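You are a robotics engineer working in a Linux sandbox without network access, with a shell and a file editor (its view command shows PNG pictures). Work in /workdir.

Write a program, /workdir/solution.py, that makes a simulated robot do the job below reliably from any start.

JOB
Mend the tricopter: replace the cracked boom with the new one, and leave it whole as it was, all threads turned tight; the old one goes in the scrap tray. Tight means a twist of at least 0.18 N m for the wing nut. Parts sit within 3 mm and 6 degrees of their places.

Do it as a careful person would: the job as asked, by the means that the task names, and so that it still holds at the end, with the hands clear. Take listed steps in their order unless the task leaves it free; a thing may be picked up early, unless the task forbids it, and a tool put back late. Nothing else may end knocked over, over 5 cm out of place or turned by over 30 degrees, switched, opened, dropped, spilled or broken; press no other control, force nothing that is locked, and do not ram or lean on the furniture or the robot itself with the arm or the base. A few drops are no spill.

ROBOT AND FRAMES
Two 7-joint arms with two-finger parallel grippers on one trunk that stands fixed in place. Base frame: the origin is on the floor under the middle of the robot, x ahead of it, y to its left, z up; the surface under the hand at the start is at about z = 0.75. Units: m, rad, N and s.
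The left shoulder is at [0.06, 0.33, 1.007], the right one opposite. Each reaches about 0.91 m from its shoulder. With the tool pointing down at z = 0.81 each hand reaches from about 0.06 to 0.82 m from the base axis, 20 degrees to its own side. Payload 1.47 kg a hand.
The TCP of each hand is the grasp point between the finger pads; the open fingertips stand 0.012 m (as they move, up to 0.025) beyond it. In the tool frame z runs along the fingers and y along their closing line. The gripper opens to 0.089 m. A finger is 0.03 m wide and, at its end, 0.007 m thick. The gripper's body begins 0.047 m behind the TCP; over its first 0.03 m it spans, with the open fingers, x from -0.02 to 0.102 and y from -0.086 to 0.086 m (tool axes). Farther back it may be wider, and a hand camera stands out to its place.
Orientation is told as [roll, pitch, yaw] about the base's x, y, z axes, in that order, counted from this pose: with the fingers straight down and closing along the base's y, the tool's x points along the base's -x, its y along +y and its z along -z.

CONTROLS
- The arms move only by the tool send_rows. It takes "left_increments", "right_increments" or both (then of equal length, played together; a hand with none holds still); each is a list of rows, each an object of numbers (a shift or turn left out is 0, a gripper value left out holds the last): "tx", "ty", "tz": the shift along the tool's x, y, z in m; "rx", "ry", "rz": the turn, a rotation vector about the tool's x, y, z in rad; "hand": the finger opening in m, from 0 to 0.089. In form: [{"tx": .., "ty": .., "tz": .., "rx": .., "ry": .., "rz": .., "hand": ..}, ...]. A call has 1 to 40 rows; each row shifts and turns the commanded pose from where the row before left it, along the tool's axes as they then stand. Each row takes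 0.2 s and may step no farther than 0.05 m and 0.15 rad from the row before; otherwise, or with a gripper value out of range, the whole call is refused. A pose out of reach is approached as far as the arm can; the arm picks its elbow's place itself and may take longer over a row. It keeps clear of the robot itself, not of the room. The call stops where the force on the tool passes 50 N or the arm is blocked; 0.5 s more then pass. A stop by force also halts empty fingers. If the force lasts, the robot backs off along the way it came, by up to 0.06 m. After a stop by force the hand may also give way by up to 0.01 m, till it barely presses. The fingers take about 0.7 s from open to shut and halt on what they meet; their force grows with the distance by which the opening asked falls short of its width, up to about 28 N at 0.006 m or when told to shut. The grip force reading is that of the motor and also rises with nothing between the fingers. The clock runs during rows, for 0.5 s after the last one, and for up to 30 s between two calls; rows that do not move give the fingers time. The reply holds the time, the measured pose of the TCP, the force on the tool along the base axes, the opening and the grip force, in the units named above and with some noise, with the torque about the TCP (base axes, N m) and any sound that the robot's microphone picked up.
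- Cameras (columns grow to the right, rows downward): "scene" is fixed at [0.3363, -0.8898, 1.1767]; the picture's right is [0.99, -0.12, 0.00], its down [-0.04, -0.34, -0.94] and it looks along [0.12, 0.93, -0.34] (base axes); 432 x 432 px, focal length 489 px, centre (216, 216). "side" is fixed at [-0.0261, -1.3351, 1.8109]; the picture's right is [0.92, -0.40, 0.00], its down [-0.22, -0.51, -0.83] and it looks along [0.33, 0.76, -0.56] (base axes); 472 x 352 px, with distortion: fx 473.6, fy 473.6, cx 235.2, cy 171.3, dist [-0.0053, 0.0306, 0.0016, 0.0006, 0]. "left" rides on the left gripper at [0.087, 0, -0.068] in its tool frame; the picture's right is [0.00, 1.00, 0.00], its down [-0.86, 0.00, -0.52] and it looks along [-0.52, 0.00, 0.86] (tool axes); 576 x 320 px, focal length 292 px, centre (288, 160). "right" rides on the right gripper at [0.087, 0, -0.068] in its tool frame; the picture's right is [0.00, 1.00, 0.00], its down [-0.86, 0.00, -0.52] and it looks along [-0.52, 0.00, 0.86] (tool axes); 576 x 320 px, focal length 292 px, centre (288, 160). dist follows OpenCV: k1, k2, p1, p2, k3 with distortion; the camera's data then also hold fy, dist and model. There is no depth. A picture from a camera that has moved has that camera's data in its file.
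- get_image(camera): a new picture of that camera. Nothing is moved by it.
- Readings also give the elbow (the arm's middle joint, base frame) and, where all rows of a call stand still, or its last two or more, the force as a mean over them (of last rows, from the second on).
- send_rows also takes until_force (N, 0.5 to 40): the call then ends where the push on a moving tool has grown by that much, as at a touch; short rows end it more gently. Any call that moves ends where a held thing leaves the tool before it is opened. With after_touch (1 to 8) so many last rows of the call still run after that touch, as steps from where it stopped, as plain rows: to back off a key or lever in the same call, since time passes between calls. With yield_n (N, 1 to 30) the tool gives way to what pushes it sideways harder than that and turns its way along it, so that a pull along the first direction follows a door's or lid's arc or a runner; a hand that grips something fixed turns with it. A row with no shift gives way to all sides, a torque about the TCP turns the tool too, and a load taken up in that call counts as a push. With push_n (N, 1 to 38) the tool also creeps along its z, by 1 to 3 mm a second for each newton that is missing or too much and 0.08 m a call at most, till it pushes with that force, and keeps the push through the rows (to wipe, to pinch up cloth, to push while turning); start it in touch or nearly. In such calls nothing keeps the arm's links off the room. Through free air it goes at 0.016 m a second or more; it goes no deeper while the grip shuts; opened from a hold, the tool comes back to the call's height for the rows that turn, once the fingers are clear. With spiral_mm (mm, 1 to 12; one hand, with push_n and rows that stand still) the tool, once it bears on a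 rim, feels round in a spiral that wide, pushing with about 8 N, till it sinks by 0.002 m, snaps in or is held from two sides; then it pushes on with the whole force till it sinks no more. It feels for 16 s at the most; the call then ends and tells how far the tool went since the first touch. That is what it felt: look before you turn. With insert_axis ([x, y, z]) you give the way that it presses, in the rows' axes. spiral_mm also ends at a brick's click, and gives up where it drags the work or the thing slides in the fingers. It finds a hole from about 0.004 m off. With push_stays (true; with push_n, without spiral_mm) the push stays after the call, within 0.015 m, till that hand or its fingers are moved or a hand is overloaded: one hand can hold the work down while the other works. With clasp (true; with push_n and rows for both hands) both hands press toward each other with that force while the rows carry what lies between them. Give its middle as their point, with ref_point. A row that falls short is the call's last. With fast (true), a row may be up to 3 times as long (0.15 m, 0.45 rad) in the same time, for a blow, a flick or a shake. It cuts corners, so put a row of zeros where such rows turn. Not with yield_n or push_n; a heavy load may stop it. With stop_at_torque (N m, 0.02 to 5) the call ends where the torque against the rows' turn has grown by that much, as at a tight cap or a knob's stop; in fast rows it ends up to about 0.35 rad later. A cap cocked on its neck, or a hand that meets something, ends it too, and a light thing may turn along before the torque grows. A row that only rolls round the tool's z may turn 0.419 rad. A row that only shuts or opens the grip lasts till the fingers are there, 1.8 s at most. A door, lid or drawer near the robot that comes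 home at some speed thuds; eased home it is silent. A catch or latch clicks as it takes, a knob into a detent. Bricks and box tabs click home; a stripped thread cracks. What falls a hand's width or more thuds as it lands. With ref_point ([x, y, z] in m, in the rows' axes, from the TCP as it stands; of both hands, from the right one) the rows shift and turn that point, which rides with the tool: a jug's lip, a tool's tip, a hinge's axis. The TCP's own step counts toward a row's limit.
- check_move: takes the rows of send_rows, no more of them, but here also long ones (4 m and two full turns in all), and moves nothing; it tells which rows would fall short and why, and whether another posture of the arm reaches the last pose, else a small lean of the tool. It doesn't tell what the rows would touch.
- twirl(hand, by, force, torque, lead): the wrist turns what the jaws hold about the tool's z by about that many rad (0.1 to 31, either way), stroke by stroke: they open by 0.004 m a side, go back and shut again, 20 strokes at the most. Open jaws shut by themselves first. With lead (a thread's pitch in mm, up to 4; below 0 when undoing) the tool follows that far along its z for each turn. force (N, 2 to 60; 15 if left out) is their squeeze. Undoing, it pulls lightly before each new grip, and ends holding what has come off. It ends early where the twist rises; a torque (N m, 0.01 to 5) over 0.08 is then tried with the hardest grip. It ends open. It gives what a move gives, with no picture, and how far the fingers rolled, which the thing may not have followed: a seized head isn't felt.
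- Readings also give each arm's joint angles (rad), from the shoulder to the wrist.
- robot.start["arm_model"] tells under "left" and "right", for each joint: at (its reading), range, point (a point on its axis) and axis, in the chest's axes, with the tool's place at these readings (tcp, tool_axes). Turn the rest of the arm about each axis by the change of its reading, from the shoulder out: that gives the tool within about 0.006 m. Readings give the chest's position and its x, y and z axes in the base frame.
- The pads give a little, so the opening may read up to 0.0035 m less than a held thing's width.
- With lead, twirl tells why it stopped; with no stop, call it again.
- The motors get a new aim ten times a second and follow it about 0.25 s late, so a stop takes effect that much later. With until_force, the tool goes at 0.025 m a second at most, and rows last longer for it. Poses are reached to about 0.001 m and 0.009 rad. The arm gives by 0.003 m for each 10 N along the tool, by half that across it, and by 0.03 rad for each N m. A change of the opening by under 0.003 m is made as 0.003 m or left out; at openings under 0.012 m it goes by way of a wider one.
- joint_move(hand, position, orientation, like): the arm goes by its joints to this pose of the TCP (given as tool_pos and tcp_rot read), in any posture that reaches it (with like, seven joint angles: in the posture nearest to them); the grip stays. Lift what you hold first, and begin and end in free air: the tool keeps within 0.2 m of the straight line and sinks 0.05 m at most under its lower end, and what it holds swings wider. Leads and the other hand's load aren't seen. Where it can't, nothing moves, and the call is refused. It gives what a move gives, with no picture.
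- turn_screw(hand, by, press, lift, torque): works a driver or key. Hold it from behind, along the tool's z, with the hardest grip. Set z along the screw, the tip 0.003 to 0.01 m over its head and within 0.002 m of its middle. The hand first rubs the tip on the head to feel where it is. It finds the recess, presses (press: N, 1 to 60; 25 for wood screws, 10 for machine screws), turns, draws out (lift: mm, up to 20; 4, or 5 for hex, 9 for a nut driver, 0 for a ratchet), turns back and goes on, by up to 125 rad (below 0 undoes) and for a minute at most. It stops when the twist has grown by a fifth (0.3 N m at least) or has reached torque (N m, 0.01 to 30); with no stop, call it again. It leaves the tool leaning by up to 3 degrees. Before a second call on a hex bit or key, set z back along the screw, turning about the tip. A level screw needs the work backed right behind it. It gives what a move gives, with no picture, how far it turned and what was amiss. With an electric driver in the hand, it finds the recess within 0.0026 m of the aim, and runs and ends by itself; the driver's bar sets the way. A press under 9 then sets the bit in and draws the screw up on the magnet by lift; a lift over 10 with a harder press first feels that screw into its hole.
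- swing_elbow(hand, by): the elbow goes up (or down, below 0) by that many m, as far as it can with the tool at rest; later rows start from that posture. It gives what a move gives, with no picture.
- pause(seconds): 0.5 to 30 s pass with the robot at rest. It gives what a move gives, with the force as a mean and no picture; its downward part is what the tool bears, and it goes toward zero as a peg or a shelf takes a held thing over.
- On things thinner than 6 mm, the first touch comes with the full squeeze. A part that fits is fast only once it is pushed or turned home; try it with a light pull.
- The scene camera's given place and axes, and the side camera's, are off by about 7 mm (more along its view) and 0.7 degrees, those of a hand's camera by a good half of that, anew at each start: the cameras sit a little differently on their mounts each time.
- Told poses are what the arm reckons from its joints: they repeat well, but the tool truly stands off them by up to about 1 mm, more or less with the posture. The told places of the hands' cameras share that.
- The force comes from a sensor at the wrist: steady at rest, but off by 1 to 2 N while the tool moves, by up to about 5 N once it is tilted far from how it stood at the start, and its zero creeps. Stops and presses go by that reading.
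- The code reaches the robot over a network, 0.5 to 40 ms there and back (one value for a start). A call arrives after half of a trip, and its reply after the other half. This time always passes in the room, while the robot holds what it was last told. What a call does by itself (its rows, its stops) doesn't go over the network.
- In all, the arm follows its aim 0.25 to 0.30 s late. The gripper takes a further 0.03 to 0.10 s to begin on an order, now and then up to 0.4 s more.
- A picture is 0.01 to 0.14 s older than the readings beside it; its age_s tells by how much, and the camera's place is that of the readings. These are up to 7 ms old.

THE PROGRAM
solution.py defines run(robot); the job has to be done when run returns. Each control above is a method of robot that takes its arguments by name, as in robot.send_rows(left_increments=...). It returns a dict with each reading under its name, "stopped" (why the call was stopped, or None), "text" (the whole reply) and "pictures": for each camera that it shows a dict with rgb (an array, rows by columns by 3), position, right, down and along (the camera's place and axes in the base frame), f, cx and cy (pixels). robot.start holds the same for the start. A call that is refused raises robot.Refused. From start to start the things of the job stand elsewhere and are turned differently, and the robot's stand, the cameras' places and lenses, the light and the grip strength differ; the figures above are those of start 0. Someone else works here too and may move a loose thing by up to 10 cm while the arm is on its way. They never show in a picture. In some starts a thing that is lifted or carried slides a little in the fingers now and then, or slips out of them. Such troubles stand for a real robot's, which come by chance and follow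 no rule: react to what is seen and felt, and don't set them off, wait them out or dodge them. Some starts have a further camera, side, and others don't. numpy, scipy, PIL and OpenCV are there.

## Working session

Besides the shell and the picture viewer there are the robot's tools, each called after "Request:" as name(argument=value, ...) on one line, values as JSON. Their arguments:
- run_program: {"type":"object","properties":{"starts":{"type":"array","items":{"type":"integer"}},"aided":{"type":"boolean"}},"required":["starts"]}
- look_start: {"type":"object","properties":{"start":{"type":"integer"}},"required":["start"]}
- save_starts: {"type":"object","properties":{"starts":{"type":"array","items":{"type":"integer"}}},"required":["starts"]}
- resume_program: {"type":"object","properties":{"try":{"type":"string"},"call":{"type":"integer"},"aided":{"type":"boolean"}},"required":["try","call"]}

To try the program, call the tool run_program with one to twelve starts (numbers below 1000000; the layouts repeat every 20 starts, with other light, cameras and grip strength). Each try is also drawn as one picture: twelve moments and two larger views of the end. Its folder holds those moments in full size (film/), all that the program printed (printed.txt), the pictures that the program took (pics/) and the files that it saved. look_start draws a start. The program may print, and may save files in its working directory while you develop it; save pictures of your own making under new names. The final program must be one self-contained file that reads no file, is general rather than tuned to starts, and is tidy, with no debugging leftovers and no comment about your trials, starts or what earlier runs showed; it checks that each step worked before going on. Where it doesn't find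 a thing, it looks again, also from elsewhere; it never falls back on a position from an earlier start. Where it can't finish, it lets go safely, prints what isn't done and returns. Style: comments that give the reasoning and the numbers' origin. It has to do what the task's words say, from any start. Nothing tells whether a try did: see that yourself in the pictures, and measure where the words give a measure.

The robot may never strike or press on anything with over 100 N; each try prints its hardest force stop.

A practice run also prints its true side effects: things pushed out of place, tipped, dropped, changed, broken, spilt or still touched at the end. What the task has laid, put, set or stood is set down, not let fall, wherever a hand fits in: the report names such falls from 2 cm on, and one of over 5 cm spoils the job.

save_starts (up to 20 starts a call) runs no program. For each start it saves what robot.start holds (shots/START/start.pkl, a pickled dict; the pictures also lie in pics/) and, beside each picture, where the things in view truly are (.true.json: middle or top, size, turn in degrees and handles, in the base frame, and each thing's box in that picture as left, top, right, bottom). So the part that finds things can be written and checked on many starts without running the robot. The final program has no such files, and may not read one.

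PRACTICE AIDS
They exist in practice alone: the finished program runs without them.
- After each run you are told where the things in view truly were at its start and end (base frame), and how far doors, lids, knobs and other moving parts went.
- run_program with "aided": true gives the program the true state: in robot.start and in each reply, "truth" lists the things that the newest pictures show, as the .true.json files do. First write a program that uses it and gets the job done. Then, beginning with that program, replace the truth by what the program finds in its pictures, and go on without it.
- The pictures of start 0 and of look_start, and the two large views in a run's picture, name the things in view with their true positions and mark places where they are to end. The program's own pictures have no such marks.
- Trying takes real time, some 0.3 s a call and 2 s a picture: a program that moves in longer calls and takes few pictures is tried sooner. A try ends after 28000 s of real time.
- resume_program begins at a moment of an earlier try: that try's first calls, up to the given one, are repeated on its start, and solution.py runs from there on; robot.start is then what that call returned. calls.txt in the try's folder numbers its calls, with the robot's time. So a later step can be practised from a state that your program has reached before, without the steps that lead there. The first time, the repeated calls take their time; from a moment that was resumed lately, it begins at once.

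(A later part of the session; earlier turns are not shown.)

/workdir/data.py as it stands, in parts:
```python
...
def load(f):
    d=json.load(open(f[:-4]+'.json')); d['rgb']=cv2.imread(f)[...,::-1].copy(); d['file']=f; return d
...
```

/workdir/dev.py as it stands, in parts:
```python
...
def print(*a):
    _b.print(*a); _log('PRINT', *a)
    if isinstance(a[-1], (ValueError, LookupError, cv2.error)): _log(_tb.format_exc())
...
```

```bash
cd /workdir && cat dev.py inj.py build.sh lg.sh sm.sh; ls runs | tail -14; W=190 ./lg.sh 050_start71 0 30
```

```text
# ======== development only
import json as _json, traceback as _tb, builtins as _b
np.set_printoptions(suppress=True, linewidth=200, precision=4)
_S = dict(n=0, t=0.0, truth=[], rec=[])
def _log(*a):
    with open('log.txt', 'a') as f: _b.print(f"{_S['n']:3d} {_S['t']:5.0f}", *a, file=f)
def print(*a):
    _b.print(*a); _log('PRINT', *a)
    if isinstance(a[-1], (ValueError, LookupError, cv2.error)): _log(_tb.format_exc())
_NAMES = set(dir(Job))
def _who(): return '>'.join(f.name for f in _tb.extract_stack() if not f.name.startswith('_') and f.name in _NAMES and f.name not in ('persist', 'travel', 'look'))
class _Robot:
    def __init__(s, r): s.r = r; s.start = r.start; s.Refused = r.Refused
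    def __getattr__(s, k):
        def _f(**kw):
            _S['n'] += 1
            o = getattr(s.r, k)(**kw); _S['t'] = o.get('time', _S['t'])
            side = 'left' if 'left_increments' in kw or kw.get('hand') == 'left' or kw.get('camera') == 'left' else 'right'
            if k == 'get_image':
                _S['truth'] = o.get('truth', []); a = getattr(_S['job'], side)
                for t in _S['truth']:
                    if t['name'] in ('tricopter hub', 'scrap tray', 'cracked boom', 'clamp disc', 'wing nut', 'leaflet'):
                        c = _S.setdefault('c', {}).get(t['name']); _S['c'][t['name']] = t['centre']
                        if c is not None and t['name'] in ('tricopter hub', 'scrap tray', 'leaflet') and apart(c, t['centre']) > 0.008: _log('MOVED', t['name'], c, t['centre'])
                _S['rec'].append(dict(n=_S['n'], tag=_who(), side=side, pose=a.pose.tolist(), gap=a.gap, mount=list(a.mount), z=_S['job'].z, truth=_S['truth'], where={k: v.tolist() for k, v in _S['job'].where.items()}))
                _json.dump(_S['rec'], open('rec.json', 'w')); _log('pic', _who())
            elif k == 'check_move': _log('check', o['text'][:150])
            elif k == 'joint_move': _log(side[0], 'joint', _who(), o[side + '_tool_pos'], 'E', o[side + '_elbow'], np.round(o[side + '_joint angles'], 2), o['stopped'] or '')
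            elif k == 'send_rows':
                h = [l for l in o['text'].split('\n') if 'heard' in l]
                _log(side[0], _who(), len(kw[side + '_increments']), 'p', o[side + '_tool_pos'], 'y', o[side + '_tcp_rot'][2], 'q7', o[side + '_joint angles'][6], 'F', o.get(side + '_mean force', o[side + '_wrist_force']), 'T', o[side + '_wrist_torque'][2], 'g', o[side + '_finger_gap'], *(['Ey', o['left_elbow'][1]] if side == 'left' else []), *(['Q', np.round(o[side + '_joint angles'][:6], 1)] if 'stand_up' in _who() or abs(o[side + '_joint angles'][0]) > 1.7 else []), ('STOP ' + o['stopped'][:40]) if o['stopped'] else '', *h)
            return o
        return _f
def _true(name, T):
    n = {'hub': 'tricopter hub', 'tray': 'scrap tray', 'old boom': 'cracked boom', 'new boom': 'boom'}.get(name, name); out = []
    for t in _S['truth']:
        if t['name'] == n:
            y = math.radians(t['yaw']); c = np.array(t['centre'])
            if name == 'hub': c = c + 0.02975 * heading(y + math.pi / 2); y -= math.pi / 6
            if 'boom' in name: c = c - 0.0585 * heading(y)
            out.append((apart(c, origin(T)) if T is not None else 0, c, y, t['tilt'], t['foot_top_z']))
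    if not out: return ''
    _, c, y, tilt, z = min(out, key=lambda o: o[0])
    if T is None: return f'truth {c} tilt {tilt} z {z}'
    per = {'clamp disc': math.pi / 3, 'wing nut': math.pi, 'tray': math.pi}.get(name, 2 * math.pi)
    return f"err {((origin(T) - c)[:2] * 1000).round(1)} {math.degrees(wrap(yaw_of(T) - y, per)):.1f} tilt {tilt} z {z}"
def _wrap(cls, k, f):
    g = getattr(cls, k)
    def _w(*a, **kw):
        o = g(*a, **kw); f(o, *a); return o
    setattr(cls, k, _w)
_wrap(Job, '__init__', lambda o, j, r: _S.update(job=j))
_wrap(Job, 'spy', lambda T, j, v, n: _log('  spy', n, None if T is None else (origin(T), round(math.degrees(yaw_of(T)), 1), round(T[2, 2], 2)), _true(n, T)))
_wrap(Job, 'over_hub', lambda o, j, f: _log('  hub', origin(j.where['hub']), round(math.degrees(yaw_of(j.where['hub'])), 1), _true('hub', j.where['hub'])))
_wrap(Job, 'feel_table', lambda o, j: _log('  table', j.z))
_wrap(Job, 'calibrate', lambda o, j, a: _log('  mount', a.mount))
_wrap(Job, 'rivet_miss', lambda m, j: _log('  rivet miss', None if m is None else (m * 1000).round(1).tolist()))
_wrap(Job, 'rescue', lambda o, j, a, n, v: _log('  rescue', n, o))
_wrap(Job, 'nut_on_stud', lambda o, j, w: _log('  nut rise', o[1]))

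_wrap(Job, 'fetch', lambda o, j, a, n: _log('  inside', n, origin(o) * 1000, yaw_of(o)))
_run = run
def run(robot):
    try: _run(_Robot(robot))
    except Exception:
        _log(_tb.format_exc()); raise


# ======== development only: drop what is carried once
import zlib as _z

_play = Arm.play
def _inj(self, rows, **how):
    j = _S.get('job')
    if 'plan' not in _S:
        r = np.random.default_rng(_z.crc32(np.array(self.robot.start['pictures']['scene']['rgb']).tobytes()))
        _S['plan'] = [_CASES[r.integers(len(_CASES))], r.random(), r.integers(2)]
        _log('PLAN', _S['plan'])
    (step, sub), frac, skip = _S['plan']
    w = _who()
    if j is not None and j.held is not None and self.width is not None and not _S.get('done') and w.startswith(step) and w.split('>')[-1] in sub and len(rows) > 3:
        _S['done'] = True
        k = max(1, int(len(rows) * frac)); key = self.side + '_increments'
        self.read(self.robot.send_rows(**{key: rows[:k][:39] + [{'hand': min(0.089, self.gap + 0.03)}]}))
        self.read(self.robot.send_rows(**{key: [{}] * 3 + [{'hand': max(0, self.width - 0.011)}]}))
        self.aim = self.pose; self.width = None
        _log('INJECTED', j.held)
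        raise Mishap('it slipped out of the fingers (injected)')
    return _play(self, rows, **how)
Arm.play = _inj
_CASES = [('fit_new_boom', ('over_hub',))] * 4 + [('fit_new_boom', ('lift',))] + [('scrap_old_boom', ('across_tray', 'park'))] * 3 + [('scrap_old_boom', ('lift',))] + \
    [('take_disc_off', ('park',)), ('put_disc_back', ('over_hub',)), ('screw_nut_on', ('over_hub',)), ('take_nut_off', ('park',))]
#!/bin/bash
cd /workdir; cat see.py arm.py job.py > solution.py
for f in "$@"; do cat $f >> solution.py; done
python3 -m py_compile solution.py && python3 -m pyflakes solution.py 2>/dev/null; wc -l solution.py
#!/bin/bash
# lg.sh run [from] [to] : compact log
awk -v a=${2:-0} -v b=${3:-9999} '$1>=a && $1<=b' runs/$1/log.txt | grep -v ' pic ' | sed 's/take_nut_off>//; s/take_disc_off>//; s/scrap_old_boom>//g; s/fit_new_boom>//; s/put_disc_back>//; s/screw_nut_on>//; s/survey>//; s/, /,/g; s/array//; s/np.float64//; s/  */ /g' | cut -c1-${W:-150}
#!/bin/bash
# sm.sh NNN : short summary of a batch
for d in runs/$1_*; do echo "== $d"; grep -E "PLAN|INJECTED|PRINT|rescue [a-z]+ [a-z]+ (True|False)|Error|MOVED" $d/log.txt | cut -c1-150; done
048_start67
049_start52
050_start62
050_start63
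050_start64
050_start65
050_start66
050_start68
050_start69
050_start70
050_start71
050_start72
050_start73
050_start74
 1 2 l joint feel_table>withdraw [0.5358,0.3094,1.0931] E [0.1299,0.4969,1.243] [ 1.7 -0.7 -1.22 1.77 -0.62 1.51 -2.45] stopped (left hand): the arm was blocked; the commanded pose is now th
 1 2 PRINT Trying again: the arm was stopped: stopped (left hand): the arm was blocked; the commanded pose is now the measured one
 4 6 l joint feel_table>withdraw [0.5319,0.3081,1.0996] E [0.122,0.489,1.2509] [ 1.65 -0.65 -1.2 1.77 -0.56 1.49 -2.48] stopped (left hand): the arm was blocked (forearm on something outside
 4 6 PRINT Trying again: the arm was stopped: stopped (left hand): the arm was blocked (forearm on something outside); the commanded pose is now the measured one
 7 10 l joint feel_table>withdraw [0.3784,0.2982,1.1999] E [-0.013,0.3051,1.2939] [-0.2 -0.44 0.2 1.77 0.09 1.8 -2.5 ] 
 8 13 r joint feel_table>unfold [0.5251,-0.3097,0.9149] E [0.1259,-0.324,1.2969] [ 0.29 0.05 -0.25 2.14 0.01 0.96 -2.21] 
 8 13 PLAN [('scrap_old_boom',('across_tray','park')),0.20673739044533157,np.int64(1)]
 9 14 r feel_table 2 p [0.5252,-0.3102,0.855] y -0.893 q7 -2.239 F [-0.2,0.2,-0.3] T 0.01 g 0.0 
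 10 18 r feel_table 27 p [0.5252,-0.3094,0.7745] y -0.895 q7 -2.29 F [-0.2,-0.3,0.4] T 0.02 g 0.0 STOP stopped in row 19 (right hand): the forc
 11 19 r feel_table 1 p [0.5244,-0.3105,0.7786] y -0.895 q7 -2.288 F [-0.1,0.0,-0.4] T 0.01 g 0.0 
 12 20 r feel_table 9 p [0.5258,-0.3099,0.7744] y -0.895 q7 -2.29 F [-0.2,0.0,0.1] T 0.01 g 0.0 STOP stopped in row 7 (right hand): the force
 13 22 r feel_table 3 p [0.5252,-0.31,0.855] y -0.893 q7 -2.238 F [0.0,0.0,-0.4] T 0.01 g 0.0453 
 13 22 table 0.7501413601349979
 13 22 spy hub None 
 13 22 spy hub None 
 14 23 r find>search>all_over 2 p [0.5255,-0.31,0.8749] y -0.893 q7 -2.229 F [0.0,0.0,-0.3] T 0.01 g 0.0453 
 15 24 r find>search>all_over 4 p [0.5369,-0.2828,0.9994] y -0.843 q7 -2.201 F [0.1,0.0,-0.6] T 0.01 g 0.0453 
 16 24 spy hub None truth [ 0.7061 -0.0891 0.769 ] tilt 0 z [0.75,0.788]
 17 27 r find>search>all_over 7 p [0.4417,-0.0403,1.0006] y -0.293 q7 -2.194 F [0.3,0.1,-0.1] T 0.01 g 0.0453 
 19 28 spy hub (([ 0.7025,-0.0895, 0.7501]),-78.7,(1.0)) err [-3.6 -0.4] -0.7 tilt 0 z [0.75,0.788]
 20 30 r calibrate 8 p [0.7028,-0.0893,0.9012] y -0.581 q7 -2.211 F [-0.1,0.3,0.1] T 0.0 g 0.0453 
 23 32 r calibrate 2 p [0.7025,-0.0899,0.8546] y -0.583 q7 -2.21 F [-0.3,0.1,-0.2] T 0.01 g 0.0453 
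 25 35 r calibrate 11 p [0.7014,-0.0898,0.8553] y -2.082 q7 -0.806 F [-0.2,0.0,-0.1] T 0.01 g 0.0453 
 28 39 r calibrate 11 p [0.7021,-0.0896,0.8545] y 2.698 q7 0.607 F [-0.1,0.1,-0.3] T 0.01 g 0.0453 
```

```bash
cd /workdir && cat > st.py <<'EOF'
import pickle, glob, numpy as np
np.set_printoptions(suppress=True, precision=2, linewidth=200)
rows=[]
for f in sorted(glob.glob('shots/*/start.pkl'), key=lambda s:int(s.split('/')[1])):
    s=pickle.load(open(f,'rb')); n=int(f.split('/')[1])
    rows.append((n%20,n,s))
for l,n,s in sorted(rows,key=lambda r:r[:2]):
    print(l,n,'L',np.array(s['left_tool_pos']),np.array(s['left_elbow']),np.array(s['left_joint angles']),'R',np.array(s['right_tool_pos']),np.array(s['right_elbow']), np.array(s['chest position']))
EOF
python3 st.py | cut -c1-190 | head -64; cat runs/050_start71/calls.txt | head -8; head -20 runs/050_start71/printed.txt
```

```text
0 0 L [0.46 0.2  1.01] [0.09 0.4  1.29] [ 1.36 -0.33 -0.94  2.1  -0.28  1.25 -2.61] R [ 0.43 -0.17  1.04] [ 0.09 -0.42  1.29] [0.   0.   1.01]
0 100 L [0.43 0.17 1.06] [0.05 0.36 1.3 ] [ 0.69 -0.26 -0.24  2.02 -0.06  1.37 -2.67] R [ 0.41 -0.22  1.1 ] [ 0.07 -0.47  1.27] [-0.    0.    1.01]
0 120 L [0.44 0.13 1.04] [0.08 0.35 1.3 ] [ 0.95 -0.18 -0.43  1.99 -0.08  1.31 -2.6 ] R [ 0.43 -0.17  1.07] [ 0.09 -0.43  1.29] [-0.    0.    1.01]
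0 140 L [0.35 0.17 1.1 ] [0.03 0.43 1.28] [ 1.07 -0.53 -0.41  2.11 -0.2   1.53 -2.42] R [ 0.41 -0.22  1.04] [ 0.07 -0.48  1.26] [ 0.   -0.    1.01]
0 160 L [0.45 0.12 1.03] [0.08 0.33 1.3 ] [ 0.71 -0.13 -0.2   2.   -0.03  1.26 -2.62] R [ 0.42 -0.2   1.09] [ 0.08 -0.45  1.28] [ 0.   -0.    1.01]
1 1 L [0.39 0.07 1.09] [0.05 0.34 1.31] [ 0.7  -0.21 -0.02  1.92 -0.    1.43 -2.46] R [ 0.43 -0.35  1.06] [ 0.04 -0.18  1.26] [0.   0.   1.01]
1 101 L [0.45 0.11 1.  ] [0.08 0.32 1.3 ] [ 0.47 -0.1   0.04  2.06  0.    1.19 -2.64] R [ 0.47 -0.42  1.  ] [ 0.07 -0.28  1.3 ] [-0.   -0.    1.01]
1 121 L [0.46 0.08 1.  ] [0.1  0.31 1.3 ] [ 0.5  -0.03  0.06  1.99  0.    1.19 -2.58] R [ 0.42 -0.31  1.01] [ 0.04 -0.48  1.26] [ 0.   -0.    1.01]
1 141 L [0.38 0.08 1.06] [0.05 0.35 1.3 ] [ 0.82 -0.24 -0.14  2.01 -0.04  1.37 -2.45] R [ 0.38 -0.26  1.09] [ 0.05 -0.51  1.25] [0.   0.   1.01]
1 161 L [0.45 0.1  0.99] [0.09 0.31 1.3 ] [ 0.47 -0.07  0.05  2.04  0.    1.17 -2.62] R [ 0.43 -0.32  1.06] [ 0.03 -0.18  1.26] [-0.    0.    1.01]
2 2 L [0.37 0.12 1.08] [0.05 0.39 1.3 ] [ 1.06 -0.37 -0.38  2.06 -0.14  1.43 -2.42] R [ 0.4  -0.23  1.08] [ 0.06 -0.48  1.26] [ 0.   -0.    1.01]
2 102 L [0.37 0.13 1.09] [0.04 0.41 1.29] [ 1.07 -0.42 -0.39  2.05 -0.16  1.49 -2.42] R [ 0.43 -0.27  1.1 ] [ 0.1  -0.51  1.24] [ 0.   -0.    1.01]
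2 122 L [0.43 0.18 1.06] [0.04 0.36 1.3 ] [ 0.68 -0.28 -0.25  2.05 -0.07  1.37 -2.68] R [ 0.41 -0.22  1.07] [ 0.07 -0.47  1.27] [0.   0.   1.01]
2 142 L [0.44 0.13 1.06] [0.08 0.35 1.3 ] [ 1.09 -0.18 -0.55  1.93 -0.1   1.37 -2.58] R [ 0.42 -0.2   1.08] [ 0.08 -0.45  1.28] [0.   0.   1.01]
2 162 L [0.45 0.11 1.01] [0.08 0.32 1.3 ] [ 0.57 -0.11 -0.06  2.04 -0.01  1.22 -2.63] R [ 0.45 -0.28  0.99] [ 0.11 -0.53  1.22] [-0.   -0.    1.01]
3 3 L [0.45 0.11 1.05] [0.07 0.32 1.3 ] [ 0.47 -0.12  0.03  1.92  0.    1.34 -2.64] R [ 0.43 -0.24  1.09] [ 0.11 -0.5   1.25] [-0.    0.    1.01]
3 103 L [0.39 0.06 1.07] [0.05 0.33 1.31] [ 0.65 -0.2   0.03  1.97  0.01  1.37 -2.46] R [ 0.39 -0.25  1.07] [ 0.05 -0.5   1.25] [-0.   -0.    1.01]
3 123 L [0.49 0.09 1.1 ] [0.12 0.3  1.3 ] [ 0.29  0.04  0.22  1.62 -0.01  1.48 -2.63] R [ 0.47 -0.34  1.  ] [ 0.07 -0.47  1.27] [-0.   -0.    1.01]
3 143 L [0.45 0.11 1.  ] [0.08 0.32 1.3 ] [ 0.47 -0.1   0.04  2.06  0.    1.19 -2.64] R [ 0.38 -0.27  1.08] [ 0.04 -0.51  1.24] [-0.   -0.    1.01]
3 163 L [0.44 0.13 1.02] [0.07 0.34 1.3 ] [ 0.84 -0.16 -0.34  2.06 -0.05  1.24 -2.62] R [ 0.47 -0.35  1.04] [ 0.06 -0.22  1.28] [ 0.   -0.    1.01]
4 4 L [0.38 0.09 1.07] [0.05 0.36 1.3 ] [ 0.87 -0.28 -0.2   2.02 -0.06  1.39 -2.45] R [ 0.46 -0.33  1.03] [ 0.05 -0.46  1.27] [ 0.   -0.    1.01]
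4 104 L [0.46 0.06 0.99] [0.11 0.3  1.3 ] [ 0.5   0.02  0.09  1.95 -0.    1.17 -2.55] R [ 0.5  -0.41  1.01] [ 0.09 -0.3   1.3 ] [ 0.   -0.    1.01]
4 124 L [0.46 0.07 0.99] [0.11 0.3  1.3 ] [ 0.5   0.01  0.08  1.96  0.    1.18 -2.56] R [ 0.39 -0.25  1.08] [ 0.05 -0.5   1.25] [ 0.   -0.    1.01]
4 144 L [0.38 0.09 1.09] [0.05 0.36 1.3 ] [ 0.86 -0.26 -0.19  1.97 -0.05  1.43 -2.45] R [ 0.46 -0.28  1.02] [ 0.09 -0.5   1.25] [-0.    0.    1.01]
4 164 L [0.46 0.06 1.01] [0.11 0.3  1.3 ] [ 0.51  0.01  0.08  1.9  -0.    1.24 -2.55] R [ 0.46 -0.31  1.01] [ 0.06 -0.46  1.27] [-0.   -0.    1.01]
5 5 L [0.42 0.18 1.05] [0.04 0.36 1.3 ] [ 0.68 -0.3  -0.26  2.1  -0.08  1.34 -2.69] R [ 0.41 -0.21  1.03] [ 0.07 -0.47  1.27] [-0.   -0.    1.01]
5 105 L [0.45 0.13 1.  ] [0.08 0.33 1.3 ] [ 0.71 -0.13 -0.21  2.09 -0.03  1.18 -2.63] R [ 0.43 -0.17  1.05] [ 0.09 -0.43  1.29] [0.   0.   1.01]
5 125 L [0.44 0.15 1.06] [0.06 0.35 1.3 ] [ 0.71 -0.2  -0.23  1.99 -0.05  1.35 -2.65] R [ 0.42 -0.2   1.04] [ 0.08 -0.46  1.27] [-0.    0.    1.01]
5 145 L [0.45 0.12 1.01] [0.08 0.33 1.3 ] [ 0.71 -0.13 -0.21  2.07 -0.03  1.2  -2.63] R [ 0.43 -0.16  1.05] [ 0.09 -0.42  1.29] [0.   0.   1.01]
5 165 L [0.35 0.17 1.1 ] [0.03 0.44 1.28] [ 1.07 -0.54 -0.41  2.12 -0.21  1.52 -2.42] R [ 0.4  -0.24  1.05] [ 0.06 -0.49  1.26] [-0.    0.    1.01]
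6 6 L [0.53 0.01 1.03] [0.2  0.27 1.27] [ 0.24  0.35  0.45  1.44 -0.15  1.39 -2.45] R [ 0.43 -0.47  1.  ] [ 0.08 -0.24  1.29] [-0.    0.    1.01]
6 106 L [ 0.46 -0.01  1.01] [0.14 0.27 1.29] [ 0.53  0.17  0.19  1.71 -0.03  1.26 -2.42] R [ 0.45 -0.46  1.07] [ 0.06 -0.27  1.3 ] [-0.    0.    1.01]
6 126 L [0.46 0.02 1.07] [0.13 0.29 1.29] [ 0.46  0.09  0.2   1.63 -0.02  1.42 -2.48] R [ 0.36 -0.29  1.09] [ 0.03 -0.54  1.22] [ 0.   -0.    1.01]
6 146 L [0.46 0.02 1.05] [0.13 0.28 1.29] [ 0.44  0.1   0.23  1.68 -0.02  1.37 -2.47] R [ 0.37 -0.39  1.08] [ 0.   -0.18  1.26] [ 0.   -0.    1.01]
6 166 L [0.49 0.02 1.07] [0.16 0.28 1.28] [ 0.29  0.2   0.38  1.52 -0.07  1.43 -2.47] R [ 0.39 -0.37  1.05] [ 0.01 -0.19  1.26] [-0.    0.    1.01]
7 7 L [0.49 0.26 1.  ] [0.07 0.34 1.3 ] [ 0.59 -0.15 -0.41  2.1  -0.06  1.18 -2.93] R [ 0.38 -0.09  1.08] [ 0.05 -0.35  1.3 ] [0.   0.   1.01]
7 107 L [0.4  0.23 1.06] [0.01 0.39 1.29] [ 0.64 -0.43 -0.28  2.17 -0.12  1.38 -2.73] R [ 0.43 -0.18  1.01] [ 0.09 -0.43  1.29] [0.   0.   1.01]
7 127 L [0.48 0.32 1.03] [0.07 0.44 1.28] [ 1.29 -0.46 -1.05  2.05 -0.41  1.35 -2.76] R [ 0.36 -0.15  1.08] [ 0.03 -0.41  1.29] [0.   0.   1.01]
7 147 L [0.57 0.32 1.02] [0.18 0.51 1.21] [ 1.94 -0.83 -1.41  1.72 -0.82  1.58 -2.55] R [ 0.45 -0.12  1.06] [ 0.07 -0.34  1.3 ] [0.   0.   1.01]
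7 167 L [0.46 0.26 1.02] [0.08 0.44 1.28] [ 1.33 -0.44 -0.98  2.11 -0.38  1.31 -2.65] R [ 0.43 -0.17  1.01] [ 0.09 -0.42  1.29] [ 0.   -0.    1.01]
8 8 L [0.45 0.12 0.99] [0.08 0.32 1.3 ] [ 0.47 -0.11  0.04  2.09  0.    1.16 -2.64] R [ 0.42 -0.2   1.05] [ 0.08 -0.46  1.28] [-0.   -0.    1.01]
8 108 L [0.43 0.16 1.07] [0.05 0.35 1.3 ] [ 0.69 -0.24 -0.23  1.99 -0.06  1.39 -2.67] R [ 0.43 -0.18  1.  ] [ 0.09 -0.44  1.28] [ 0.   -0.    1.01]
8 128 L [0.45 0.12 1.04] [0.08 0.33 1.3 ] [ 0.72 -0.13 -0.2   1.96 -0.03  1.31 -2.62] R [ 0.4  -0.24  1.04] [ 0.05 -0.49  1.25] [-0.    0.    1.01]
8 148 L [0.43 0.16 1.06] [0.05 0.35 1.3 ] [ 0.7  -0.23 -0.24  2.   -0.05  1.37 -2.66] R [ 0.43 -0.18  1.01] [ 0.09 -0.43  1.28] [-0.   -0.    1.01]
8 168 L [0.43 0.16 1.07] [0.05 0.35 1.3 ] [ 0.69 -0.25 -0.24  2.01 -0.06  1.38 -2.67] R [ 0.35 -0.18  1.1 ] [ 0.02 -0.44  1.28] [0.   0.   1.01]
9 9 L [0.42 0.2  1.04] [0.09 0.47 1.27] [ 1.47 -0.59 -0.87  2.14 -0.45  1.43 -2.38] R [ 0.45 -0.11  1.02] [ 0.08 -0.32  1.3 ] [-0.   -0.    1.01]
9 109 L [0.42 0.2  1.07] [0.09 0.47 1.27] [ 1.48 -0.61 -0.85  2.06 -0.44  1.51 -2.38] R [ 0.38 -0.09  1.08] [ 0.05 -0.36  1.3 ] [-0.    0.    1.01]
9 129 L [0.43 0.17 1.03] [0.05 0.36 1.3 ] [ 0.69 -0.26 -0.25  2.12 -0.07  1.28 -2.68] R [ 0.43 -0.16  1.  ] [ 0.09 -0.42  1.29] [-0.    0.    1.01]
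9 149 L [0.41 0.21 1.09] [0.02 0.37 1.3 ] [ 0.65 -0.36 -0.26  2.02 -0.09  1.47 -2.73] R [ 0.44 -0.15  1.02] [ 0.09 -0.4   1.29] [-0.    0.    1.01]
9 169 L [0.43 0.18 1.02] [0.04 0.36 1.3 ] [ 0.68 -0.29 -0.26  2.17 -0.08  1.25 -2.69] R [ 0.43 -0.18  1.03] [ 0.08 -0.44  1.28] [-0.   -0.    1.01]
10 10 L [0.45 0.09 1.  ] [0.09 0.31 1.3 ] [ 0.48 -0.06  0.06  2.01  0.    1.19 -2.6 ] R [ 0.47 -0.34  1.05] [ 0.06 -0.23  1.29] [-0.    0.    1.01]
10 110 L [0.39 0.05 1.07] [0.06 0.32 1.31] [ 0.57 -0.17  0.13  1.93  0.02  1.37 -2.45] R [ 0.42 -0.33  1.06] [ 0.03 -0.17  1.26] [ 0.   -0.    1.01]
10 130 L [0.48 0.09 0.99] [0.12 0.3  1.3 ] [ 0.27  0.05  0.25  1.92 -0.01  1.18 -2.62] R [ 0.45 -0.38  1.01] [ 0.05 -0.24  1.29] [0.   0.   1.01]
10 150 L [0.38 0.08 1.1 ] [0.05 0.35 1.3 ] [ 0.74 -0.24 -0.07  1.92 -0.02  1.46 -2.47] R [ 0.47 -0.38  1.02] [ 0.07 -0.22  1.28] [0.   0.   1.01]
10 170 L [0.38 0.09 1.07] [0.05 0.36 1.3 ] [ 0.87 -0.27 -0.19  2.   -0.05  1.4  -2.46] R [ 0.51 -0.36  1.01] [ 0.1  -0.24  1.29] [ 0.   -0.    1.01]
11 11 L [0.45 0.1  1.02] [0.08 0.32 1.3 ] [ 0.48 -0.09  0.04  1.98  0.    1.25 -2.62] R [ 0.49 -0.24  1.01] [ 0.16 -0.51  1.22] [-0.   -0.    1.01]
11 111 L [0.43 0.17 1.05] [0.05 0.36 1.3 ] [ 0.69 -0.27 -0.25  2.08 -0.07  1.33 -2.68] R [ 0.51 -0.27  1.  ] [ 0.1  -0.38  1.3 ] [-0.    0.    1.01]
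11 131 L [0.37 0.12 1.09] [0.05 0.39 1.3 ] [ 1.06 -0.36 -0.37  2.02 -0.13  1.46 -2.42] R [ 0.41 -0.21  1.07] [ 0.07 -0.46  1.27] [ 0.   -0.    1.01]
11 151 L [0.45 0.1  1.02] [0.08 0.32 1.3 ] [ 0.48 -0.09  0.04  1.98  0.    1.25 -2.62] R [ 0.4  -0.24  1.06] [ 0.06 -0.49  1.26] [0.   0.   1.01]
11 171 L [0.44 0.14 1.07] [0.07 0.35 1.3 ] [ 0.83 -0.2  -0.33  1.95 -0.07  1.38 -2.63] R [ 0.35 -0.17  1.09] [ 0.03 -0.44  1.28] [-0.   -0.    1.01]
12 12 L [0.49 0.21 0.99] [0.14 0.46 1.26] [ 1.79 -0.56 -1.29  2.04 -0.56  1.32 -2.43] R [ 0.42 -0.19  1.04] [ 0.08 -0.45  1.28] [0.   0.   1.01]
12 112 L [0.37 0.13 1.09] [0.04 0.41 1.29] [ 1.07 -0.41 -0.39  2.06 -0.15  1.47 -2.42] R [ 0.42 -0.19  1.02] [ 0.08 -0.45  1.28] [-0.   -0.    1.01]
12 132 L [0.44 0.15 1.03] [0.06 0.35 1.3 ] [ 0.7  -0.22 -0.23  2.08 -0.05  1.28 -2.66] R [ 0.42 -0.2   1.06] [ 0.08 -0.45  1.28] [-0.    0.    1.01]
12 152 L [0.42 0.19 1.08] [0.04 0.37 1.3 ] [ 0.68 -0.31 -0.25  2.01 -0.07  1.44 -2.69] R [ 0.41 -0.22  1.04] [ 0.07 -0.48  1.26] [0.   0.   1.01]
1 1.7 s joint_move
2 2.7 s pause
3 3.7 s pause
4 5.5 s joint_move
5 6.6 s pause
6 7.6 s pause
7 10.5 s joint_move
8 12.6 s joint_move
Trying again: the arm was stopped: stopped (left hand): the arm was blocked; the commanded pose is now the measured one
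Trying again: the arm was stopped: stopped (left hand): the arm was blocked (forearm on something outside); the commanded pose is now the measured one
Trying again: it slipped out of the fingers (injected)
Trying again: the part slipped out of the fingers
Trying again: the clamp disc stood high on the booms
While clearing the hands: the part slipped out of the fingers
Trying again: the clamp disc had been moved
Trying again: the clamp disc stood high on the booms
The tricopter is mended.
```

```bash
cd /workdir && for d in runs/04[5-9]_* runs/050_*; do echo "$d $(grep -m1 ' l joint' $d/log.txt | cut -c1-140)"; done | sed 's/  */ /g' | cut -c6-150 | head -70; ls runs/050_start71 runs/050_start71/film
```

```text
045_start28 
046_start14 1 230 l joint scrap_old_boom>pass_on>fetch>reach_for>withdraw [0.3783, 0.2982, 1.2006] E [-0.015, 0.2971, 1.293] [-0.26 -0.45 0.24 1.
047_start40 1 2 l joint feel_table>withdraw [0.3781, 0.2978, 1.2005] E [-0.0149, 0.3042, 1.294] [-0.2 -0.44 0.2 1.78 0.09 1.8 -2.51] 
047_start41 1 2 l joint feel_table>withdraw [0.378, 0.2983, 1.2005] E [-0.015, 0.304, 1.2937] [-0.2 -0.44 0.2 1.78 0.09 1.79 -2.5 ] 
047_start42 1 2 l joint feel_table>withdraw [0.3781, 0.2984, 1.1998] E [-0.014, 0.305, 1.2939] [-0.2 -0.44 0.2 1.77 0.09 1.8 -2.5 ] 
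047_start43 1 2 l joint feel_table>withdraw [0.378, 0.2983, 1.2008] E [-0.015, 0.3038, 1.2939] [-0.2 -0.44 0.2 1.78 0.09 1.8 -2.51] 
047_start44 1 2 l joint feel_table>withdraw [0.3787, 0.2983, 1.1997] E [-0.014, 0.305, 1.2942] [-0.2 -0.44 0.2 1.77 0.09 1.8 -2.5 ] 
047_start45 1 2 l joint feel_table>withdraw [0.3781, 0.2983, 1.2004] E [-0.0141, 0.3042, 1.2938] [-0.2 -0.44 0.2 1.77 0.09 1.8 -2.5 ] 
047_start46 1 2 l joint feel_table>withdraw [0.3781, 0.2983, 1.2002] E [-0.0139, 0.3051, 1.2942] [-0.2 -0.44 0.2 1.77 0.09 1.8 -2.5 ] 
047_start47 1 2 l joint feel_table>withdraw [0.3786, 0.2975, 1.1999] E [-0.0139, 0.305, 1.2939] [-0.2 -0.44 0.19 1.78 0.09 1.8 -2.5 ] 
047_start48 1 2 l joint feel_table>withdraw [0.3788, 0.2981, 1.2007] E [-0.0139, 0.3051, 1.2942] [-0.2 -0.44 0.2 1.77 0.08 1.8 -2.5 ] 
047_start49 1 2 l joint feel_table>withdraw [0.3783, 0.2983, 1.1995] E [-0.0141, 0.3051, 1.294] [-0.2 -0.44 0.2 1.77 0.08 1.8 -2.5 ] 
047_start50 1 2 l joint feel_table>withdraw [0.3786, 0.2986, 1.2006] E [-0.0141, 0.3048, 1.294] [-0.2 -0.44 0.2 1.77 0.08 1.8 -2.5 ] 
047_start51 1 4 l joint feel_table>withdraw [0.3787, 0.2975, 1.1997] E [-0.0129, 0.305, 1.294] [-0.2 -0.44 0.2 1.77 0.09 1.8 -2.5 ] 
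048_start51 1 3 l joint feel_table>withdraw [0.3781, 0.2978, 1.1996] E [-0.0149, 0.304, 1.294] [-0.2 -0.44 0.2 1.78 0.09 1.79 -2.5 ] 
048_start52 1 2 l joint feel_table>withdraw [0.3784, 0.2982, 1.2005] E [-0.013, 0.3039, 1.2942] [-0.2 -0.44 0.2 1.77 0.09 1.8 -2.5 ] 
048_start53 1 2 l joint feel_table>withdraw [0.3785, 0.2985, 1.2003] E [-0.0129, 0.3042, 1.294] [-0.2 -0.44 0.2 1.77 0.09 1.8 -2.5 ] 
048_start54 1 2 l joint feel_table>withdraw [0.3787, 0.299, 1.2007] E [-0.0139, 0.305, 1.2939] [-0.2 -0.44 0.2 1.77 0.09 1.8 -2.5 ] 
048_start55 1 1 l joint feel_table>withdraw [0.3779, 0.2983, 1.201] E [-0.0141, 0.3051, 1.2942] [-0.2 -0.44 0.2 1.77 0.08 1.8 -2.5 ] 
048_start56 1 2 l joint feel_table>withdraw [0.3789, 0.2985, 1.1999] E [-0.0139, 0.3051, 1.2939] [-0.2 -0.44 0.2 1.77 0.09 1.8 -2.5 ] 
048_start57 1 2 l joint feel_table>withdraw [0.3785, 0.2985, 1.2] E [-0.0129, 0.3046, 1.2938] [-0.2 -0.44 0.2 1.77 0.09 1.8 -2.5 ] 
048_start58 1 3 l joint feel_table>withdraw [0.3782, 0.2982, 1.1997] E [-0.0141, 0.304, 1.2942] [-0.21 -0.44 0.2 1.78 0.09 1.8 -2.47] 
048_start59 1 2 l joint feel_table>withdraw [0.3785, 0.2983, 1.2001] E [-0.0141, 0.304, 1.2941] [-0.2 -0.44 0.2 1.77 0.09 1.8 -2.5 ] 
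048_start60 1 2 l joint feel_table>withdraw [0.3784, 0.2986, 1.2006] E [-0.0131, 0.3052, 1.2949] [-0.2 -0.43 0.2 1.77 0.09 1.8 -2.5 ] 
048_start61 1 2 l joint feel_table>withdraw [0.3787, 0.2975, 1.2003] E [-0.014, 0.3049, 1.2941] [-0.19 -0.44 0.19 1.77 0.09 1.8 -2.5 ] 
048_start67 1 3 l joint feel_table>withdraw [0.3788, 0.2978, 1.1997] E [-0.0138, 0.305, 1.294] [-0.2 -0.44 0.19 1.78 0.09 1.8 -2.5 ] 
049_start52 
050_start62 1 2 l joint feel_table>withdraw [0.3786, 0.2977, 1.2] E [-0.0142, 0.305, 1.2941] [-0.2 -0.44 0.2 1.77 0.08 1.8 -2.5 ] 
050_start63 1 2 l joint feel_table>withdraw [0.3782, 0.2989, 1.2008] E [-0.014, 0.305, 1.2939] [-0.2 -0.44 0.19 1.77 0.09 1.8 -2.5 ] 
050_start64 1 2 l joint feel_table>withdraw [0.3785, 0.2985, 1.1997] E [-0.015, 0.3038, 1.294] [-0.2 -0.44 0.2 1.78 0.09 1.79 -2.5 ] 
050_start65 1 2 l joint feel_table>withdraw [0.3787, 0.2976, 1.2] E [-0.0128, 0.3039, 1.2942] [-0.21 -0.44 0.2 1.77 0.09 1.8 -2.5 ] 
050_start66 1 2 l joint feel_table>withdraw [0.3782, 0.2984, 1.2005] E [-0.0149, 0.3042, 1.2941] [-0.2 -0.44 0.2 1.78 0.09 1.79 -2.5 ] 
050_start68 1 2 l joint feel_table>withdraw [0.3783, 0.2989, 1.2001] E [-0.015, 0.304, 1.2939] [-0.21 -0.44 0.2 1.78 0.09 1.79 -2.51] 
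050_start69 1 3 l joint feel_table>withdraw [0.3782, 0.2983, 1.2002] E [-0.0139, 0.305, 1.294] [-0.2 -0.44 0.2 1.77 0.09 1.8 -2.5 ] 
050_start70 1 2 l joint feel_table>withdraw [0.3787, 0.2985, 1.1998] E [-0.0139, 0.305, 1.294] [-0.2 -0.44 0.2 1.77 0.08 1.8 -2.5 ] 
050_start71 1 2 l joint feel_table>withdraw [0.5358, 0.3094, 1.0931] E [0.1299, 0.4969, 1.243] [ 1.7 -0.7 -1.22 1.77 -0.62 1.51 -2.45] stopped
050_start72 1 2 l joint feel_table>withdraw [0.3783, 0.2985, 1.1999] E [-0.013, 0.3052, 1.2949] [-0.2 -0.43 0.19 1.77 0.09 1.8 -2.5 ] 
050_start73 1 2 l joint feel_table>withdraw [0.379, 0.2983, 1.2002] E [-0.0129, 0.305, 1.2951] [-0.2 -0.43 0.2 1.77 0.09 1.8 -2.5 ] 
050_start74 1 2 l joint feel_table>withdraw [0.3785, 0.2983, 1.2004] E [-0.014, 0.305, 1.294] [-0.2 -0.44 0.2 1.77 0.09 1.8 -2.5 ] 
runs/050_start71:
calls.txt
film
film.png
log.txt
pics
printed.txt
rec.json
solution.py

runs/050_start71/film:
00_0s.png
01_23s.png
02_59s.png
03_88s.png
04_136s.png
05_175s.png
06_247s.png
07_310s.png
08_437s.png
09_544s.png
10_709s.png
11_774s.png
```

Request:
save_starts(starts=[71])

```text
shots/71: start.pkl, pics/000_scene.true.json, pics/000_right.true.json, pics/000_left.true.json, pics/000_side.true.json
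```

View /workdir/runs/050_start71/film/00_0s.png

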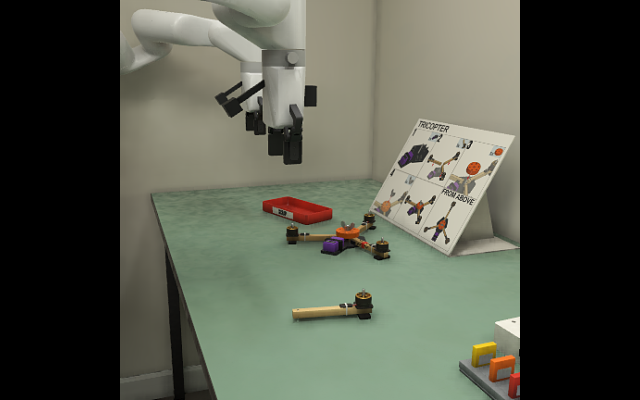

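```bash
cd /workdir && python3 st.py | awk '$2==71' | cut -c1-190; python3 - <<'EOF'
import pickle, glob, numpy as np
np.set_printoptions(suppress=True, precision=3, linewidth=200)
L=[];R=[]
for f in glob.glob('shots/*/start.pkl'):
    s=pickle.load(open(f,'rb')); n=int(f.split('/')[1])
    L.append((s['left_elbow'][1],n,s['left_joint angles'],s['left_tool_pos']));R.append((s['right_elbow'][1],n,s['right_joint angles'],s['right_tool_pos']))
for r in sorted(L)[-8:]: print(r)
print()
for r in sorted(R)[:4]+sorted(R)[-4:]: print(r)
s=pickle.load(open('shots/71/start.pkl','rb'))
for k,v in s['arm_model']['left'].items(): print(k,np.array(v))
EOF
```

```text
11 71 L [0.57 0.24 0.99] [0.21 0.47 1.22] [ 2.11 -0.75 -1.54  1.76 -0.76  1.45 -2.45] R [ 0.48 -0.31  1.01] [ 0.08 -0.44  1.29] [ 0.   -0.    1.01]
(0.469, 9, [1.471, -0.592, -0.873, 2.14, -0.449, 1.428, -2.377], [0.4173, 0.2005, 1.0412])
(0.471, 109, [1.484, -0.607, -0.846, 2.065, -0.443, 1.513, -2.379], [0.4155, 0.2039, 1.071])
(0.4711, 138, [1.468, -0.574, -1.058, 2.101, -0.504, 1.375, -2.546], [0.4645, 0.2637, 1.0205])
(0.4719, 118, [1.285, -0.576, -0.991, 2.161, -0.485, 1.349, -2.653], [0.4561, 0.3029, 1.0133])
(0.473, 71, [2.114, -0.752, -1.543, 1.759, -0.757, 1.452, -2.449], [0.567, 0.2441, 0.991])
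(0.4741, 18, [1.166, -0.644, -0.674, 2.201, -0.384, 1.48, -2.506], [0.392, 0.2463, 1.0593])
(0.5031, 16, [1.88, -0.77, -1.431, 1.857, -0.764, 1.459, -2.532], [0.5476, 0.3056, 0.9937])
(0.5078, 147, [1.943, -0.833, -1.414, 1.717, -0.82, 1.583, -2.552], [0.5654, 0.3236, 1.0222])

(-0.536, 126, [1.269, -0.909, -0.67, 2.19, -0.52, 1.717, -2.41], [0.3568, -0.2943, 1.0895])
(-0.5299, 162, [1.573, -0.831, -1.1, 2.201, -0.726, 1.443, -2.379], [0.4494, -0.2758, 0.9895])
(-0.5153, 133, [1.264, -0.805, -0.712, 2.222, -0.49, 1.585, -2.426], [0.3762, -0.2688, 1.065])
(-0.514, 102, [1.571, -0.785, -0.904, 1.967, -0.599, 1.702, -2.389], [0.4291, -0.2689, 1.0983])
(-0.1791, 146, [-1.03, -0.717, 0.567, 2.206, 0.358, 1.567, 2.559], [0.3666, -0.3879, 1.0826])
(-0.1771, 161, [-1.119, -0.658, 0.838, 2.119, 0.473, 1.51, 2.712], [0.4271, -0.3207, 1.0613])
(-0.1769, 19, [-1.115, -0.689, 0.668, 2.199, 0.405, 1.518, 2.553], [0.3891, -0.3867, 1.0665])
(-0.1741, 110, [-1.126, -0.674, 0.822, 2.129, 0.475, 1.517, 2.688], [0.4222, -0.3267, 1.0617])
at [ 2.113 -0.751 -1.542  1.759 -0.757  1.453 -2.449]
range [[-3.054  3.054]
 [-2.025  2.059]
 [-3.054  3.054]
 [-0.052  3.159]
 [-3.054  3.054]
 [-1.658  3.107]
 [-3.054  3.054]]
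point [[0.06  0.33  0.   ]
 [0.06  0.33  0.   ]
 [0.163 0.501 0.214]
 [0.208 0.473 0.215]
 [0.508 0.293 0.231]
 [0.508 0.293 0.231]
 [0.567 0.244 0.134]]
axis [[ 0.     0.    -1.   ]
 [ 0.857 -0.516  0.   ]
 [-0.352 -0.585 -0.731]
 [ 0.401  0.611 -0.682]
 [-0.764  0.634  0.118]
 [ 0.638  0.77  -0.001]
 [ 0.     0.001  1.   ]]
slides [False False False False False False False]
tcp [ 0.567  0.244 -0.016]
tool_axes [[-1.    -0.001  0.   ]
 [-0.001  1.    -0.001]
 [-0.    -0.001 -1.   ]]
```

```bash
cd /workdir && grep -n -E "INJECTED|PRINT" runs/050_start64/log.txt | cut -c1-130; n=$(grep INJECTED runs/050_start64/log.txt | awk '{print $1}'); W=200 ./lg.sh 050_start64 $n $((n+62))
```

```text
155:143   239 INJECTED new boom
156:143   239 PRINT Trying again: it slipped out of the fingers (injected)
232:218   335 PRINT Trying again: the new boom could not be gripped
305:292   430 PRINT Trying again: the new boom could not be gripped
383:371   532 PRINT Trying again: the new boom could not be gripped
464:453   636 PRINT Trying again: the new boom could not be gripped
534:524   731 PRINT Trying again: the new boom could not be gripped
610:601   835 PRINT Trying again: the new boom could not be gripped
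691:683   939 PRINT Trying again: the new boom could not be gripped
772:765  1043 PRINT Trying again: the new boom could not be gripped
853:847  1147 PRINT Trying again: the new boom could not be gripped
854:849  1149 PRINT Not done: fit the new boom; put the clamp disc back; screw the wing nut on; turn the clamp disc as it was; tig
143 239 r over_hub 4 p [0.5276,-0.2028,0.835] y 3.06 q7 0.346 F [0.13,0.48,0.22] T 0.0 g 0.0 
143 239 INJECTED new boom
143 239 PRINT Trying again: it slipped out of the fingers (injected)
145 241 r recover 1 p [0.5276,-0.2028,0.835] y 3.06 q7 0.346 F [0.15,0.5,0.19] T 0.0 g 0.03 
146 243 r recover 3 p [0.5279,-0.2026,0.8858] y 3.059 q7 0.347 F [-0.1,0.7,0.6] T 0.0 g 0.03 
148 245 r fetch>reach_for 1 p [0.5278,-0.2027,0.855] y 3.06 q7 0.347 F [0.2,0.3,0.3] T 0.0 g 0.036 
149 245 spy new boom None truth [ 0.5934 -0.2381 0.768 ] tilt 96 z [0.745,0.791]
150 246 r fetch>reach_for>sight>search>around 2 p [0.5275,-0.2025,0.8751] y 3.06 q7 0.349 F [-0.2,0.7,0.3] T -0.01 g 0.036 
151 250 r fetch>reach_for>sight>search>around 15 p [0.5108,-0.2193,0.9608] y 1.059 q7 2.323 F [0.2,0.1,0.4] T 0.01 g 0.0801 
153 251 spy new boom None truth [ 0.5934 -0.2381 0.768 ] tilt 96 z [0.745,0.791]
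154 254 r fetch>reach_for>sight>search>around 12 p [0.5381,-0.212,0.9604] y 2.616 q7 0.766 F [-0.4,0.2,-0.1] T 0.0 g 0.0801 
156 255 spy new boom (([ 0.598 ,-0.2186, 0.7502]),-176.7,(1.0)) err [ 4.7 19.5] 7.3 tilt 96 z [0.745,0.791]
157 257 r fetch>reach_for 5 p [0.547,-0.2211,0.8556] y -3.081 q7 0.159 F [-0.1,0.3,0.9] T -0.01 g 0.036 
158 257 spy new boom None truth [ 0.5934 -0.2381 0.768 ] tilt 96 z [0.745,0.791]
159 260 r fetch>reach_for>sight>search>around 16 p [0.5304,-0.2386,0.9607] y 1.016 q7 2.316 F [0.0,-0.3,-0.2] T 0.0 g 0.0804 
161 261 spy new boom None truth [ 0.5934 -0.2381 0.768 ] tilt 96 z [0.745,0.791]
162 265 r fetch>reach_for>sight>search>around 12 p [0.5575,-0.2331,0.9603] y 2.569 q7 0.757 F [0.0,0.5,0.2] T 0.0 g 0.0804 
164 266 spy new boom (([ 0.5975,-0.2174, 0.7502]),-176.3,(1.0)) err [ 4.1 20.7] 7.7 tilt 96 z [0.745,0.791]
165 267 r fetch>reach_for 5 p [0.5462,-0.2204,0.8546] y -3.079 q7 0.14 F [-0.2,0.0,0.0] T 0.0 g 0.036 
167 268 spy new boom None truth [ 0.5934 -0.2381 0.768 ] tilt 96 z [0.745,0.791]
168 272 r fetch>reach_for>sight>search>around 16 p [0.5297,-0.238,0.9601] y 1.014 q7 2.316 F [0.1,0.2,-0.5] T 0.0 g 0.0792 
170 273 spy new boom None truth [ 0.5934 -0.2381 0.768 ] tilt 96 z [0.745,0.791]
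171 276 r fetch>reach_for>sight>search>around 12 p [0.5565,-0.2321,0.9602] y 2.567 q7 0.757 F [-0.3,0.4,-0.4] T 0.0 g 0.0792 
173 277 spy new boom (([ 0.5975,-0.2174, 0.7502]),-176.4,(1.0)) err [ 4.2 20.6] 7.6 tilt 96 z [0.745,0.791]
174 279 r fetch>reach_for 5 p [0.5466,-0.2197,0.8552] y -3.079 q7 0.147 F [0.0,0.1,0.3] T 0.01 g 0.036 
176 280 spy new boom None truth [ 0.5934 -0.2381 0.768 ] tilt 96 z [0.745,0.791]
177 284 r fetch>reach_for>sight>search>around 16 p [0.5299,-0.238,0.9603] y 1.013 q7 2.318 F [-0.3,0.5,-0.1] T 0.0 g 0.0795 
179 284 spy new boom None truth [ 0.5934 -0.2381 0.768 ] tilt 96 z [0.745,0.791]
180 288 r fetch>reach_for>sight>search>around 12 p [0.557,-0.2317,0.9603] y 2.569 q7 0.756 F [-0.4,0.2,0.4] T -0.01 g 0.0795 
182 289 spy new boom (([ 0.5978,-0.2177, 0.7502]),-176.5,(1.0)) err [ 4.4 20.4] 7.5 tilt 96 z [0.745,0.791]
183 290 r fetch>reach_for 5 p [0.5469,-0.2201,0.8553] y -3.081 q7 0.124 F [-0.2,0.9,-0.2] T 0.0 g 0.0363 
185 291 spy new boom None truth [ 0.5934 -0.2381 0.768 ] tilt 96 z [0.745,0.791]
186 295 r fetch>reach_for>sight>search>around 16 p [0.5301,-0.2376,0.9608] y 1.012 q7 2.32 F [-0.2,0.4,-0.4] T 0.01 g 0.0795 
188 296 spy new boom None truth [ 0.5934 -0.2381 0.768 ] tilt 96 z [0.745,0.791]
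189 299 r fetch>reach_for>sight>search>around 12 p [0.5569,-0.2314,0.9601] y 2.566 q7 0.752 F [-0.5,0.3,-0.2] T 0.01 g 0.0795 
191 300 spy new boom (([ 0.5977,-0.2174, 0.7502]),-176.5,(1.0)) err [ 4.3 20.7] 7.5 tilt 96 z [0.745,0.791]
192 302 r fetch>reach_for 5 p [0.5467,-0.2208,0.8558] y -3.079 q7 0.126 F [-0.3,0.0,-0.3] T 0.0 g 0.0357 
194 303 spy new boom None truth [ 0.5934 -0.2381 0.768 ] tilt 96 z [0.745,0.791]
195 307 r fetch>reach_for>sight>search>around 16 p [0.5298,-0.2375,0.9602] y 1.014 q7 2.314 F [-0.9,0.0,-0.5] T 0.0 g 0.0801 
197 308 spy new boom None truth [ 0.5934 -0.2381 0.768 ] tilt 96 z [0.745,0.791]
198 311 r fetch>reach_for>sight>search>around 12 p [0.5569,-0.2312,0.9598] y 2.567 q7 0.752 F [-0.6,0.8,0.6] T 0.0 g 0.0801 
200 312 spy new boom (([ 0.5981,-0.2176, 0.7502]),-176.8,(1.0)) err [ 4.8 20.5] 7.2 tilt 96 z [0.745,0.791]
201 314 r fetch>reach_for 5 p [0.5473,-0.2199,0.8556] y -3.086 q7 0.12 F [-0.6,0.1,0.6] T -0.01 g 0.0363 
203 314 spy new boom None truth [ 0.5934 -0.2381 0.768 ] tilt 96 z [0.745,0.791]
204 318 r fetch>reach_for>sight>search>around 16 p [0.5301,-0.2372,0.9602] y 1.014 q7 2.313 F [-0.1,0.1,-0.5] T 0.01 g 0.0801 
```

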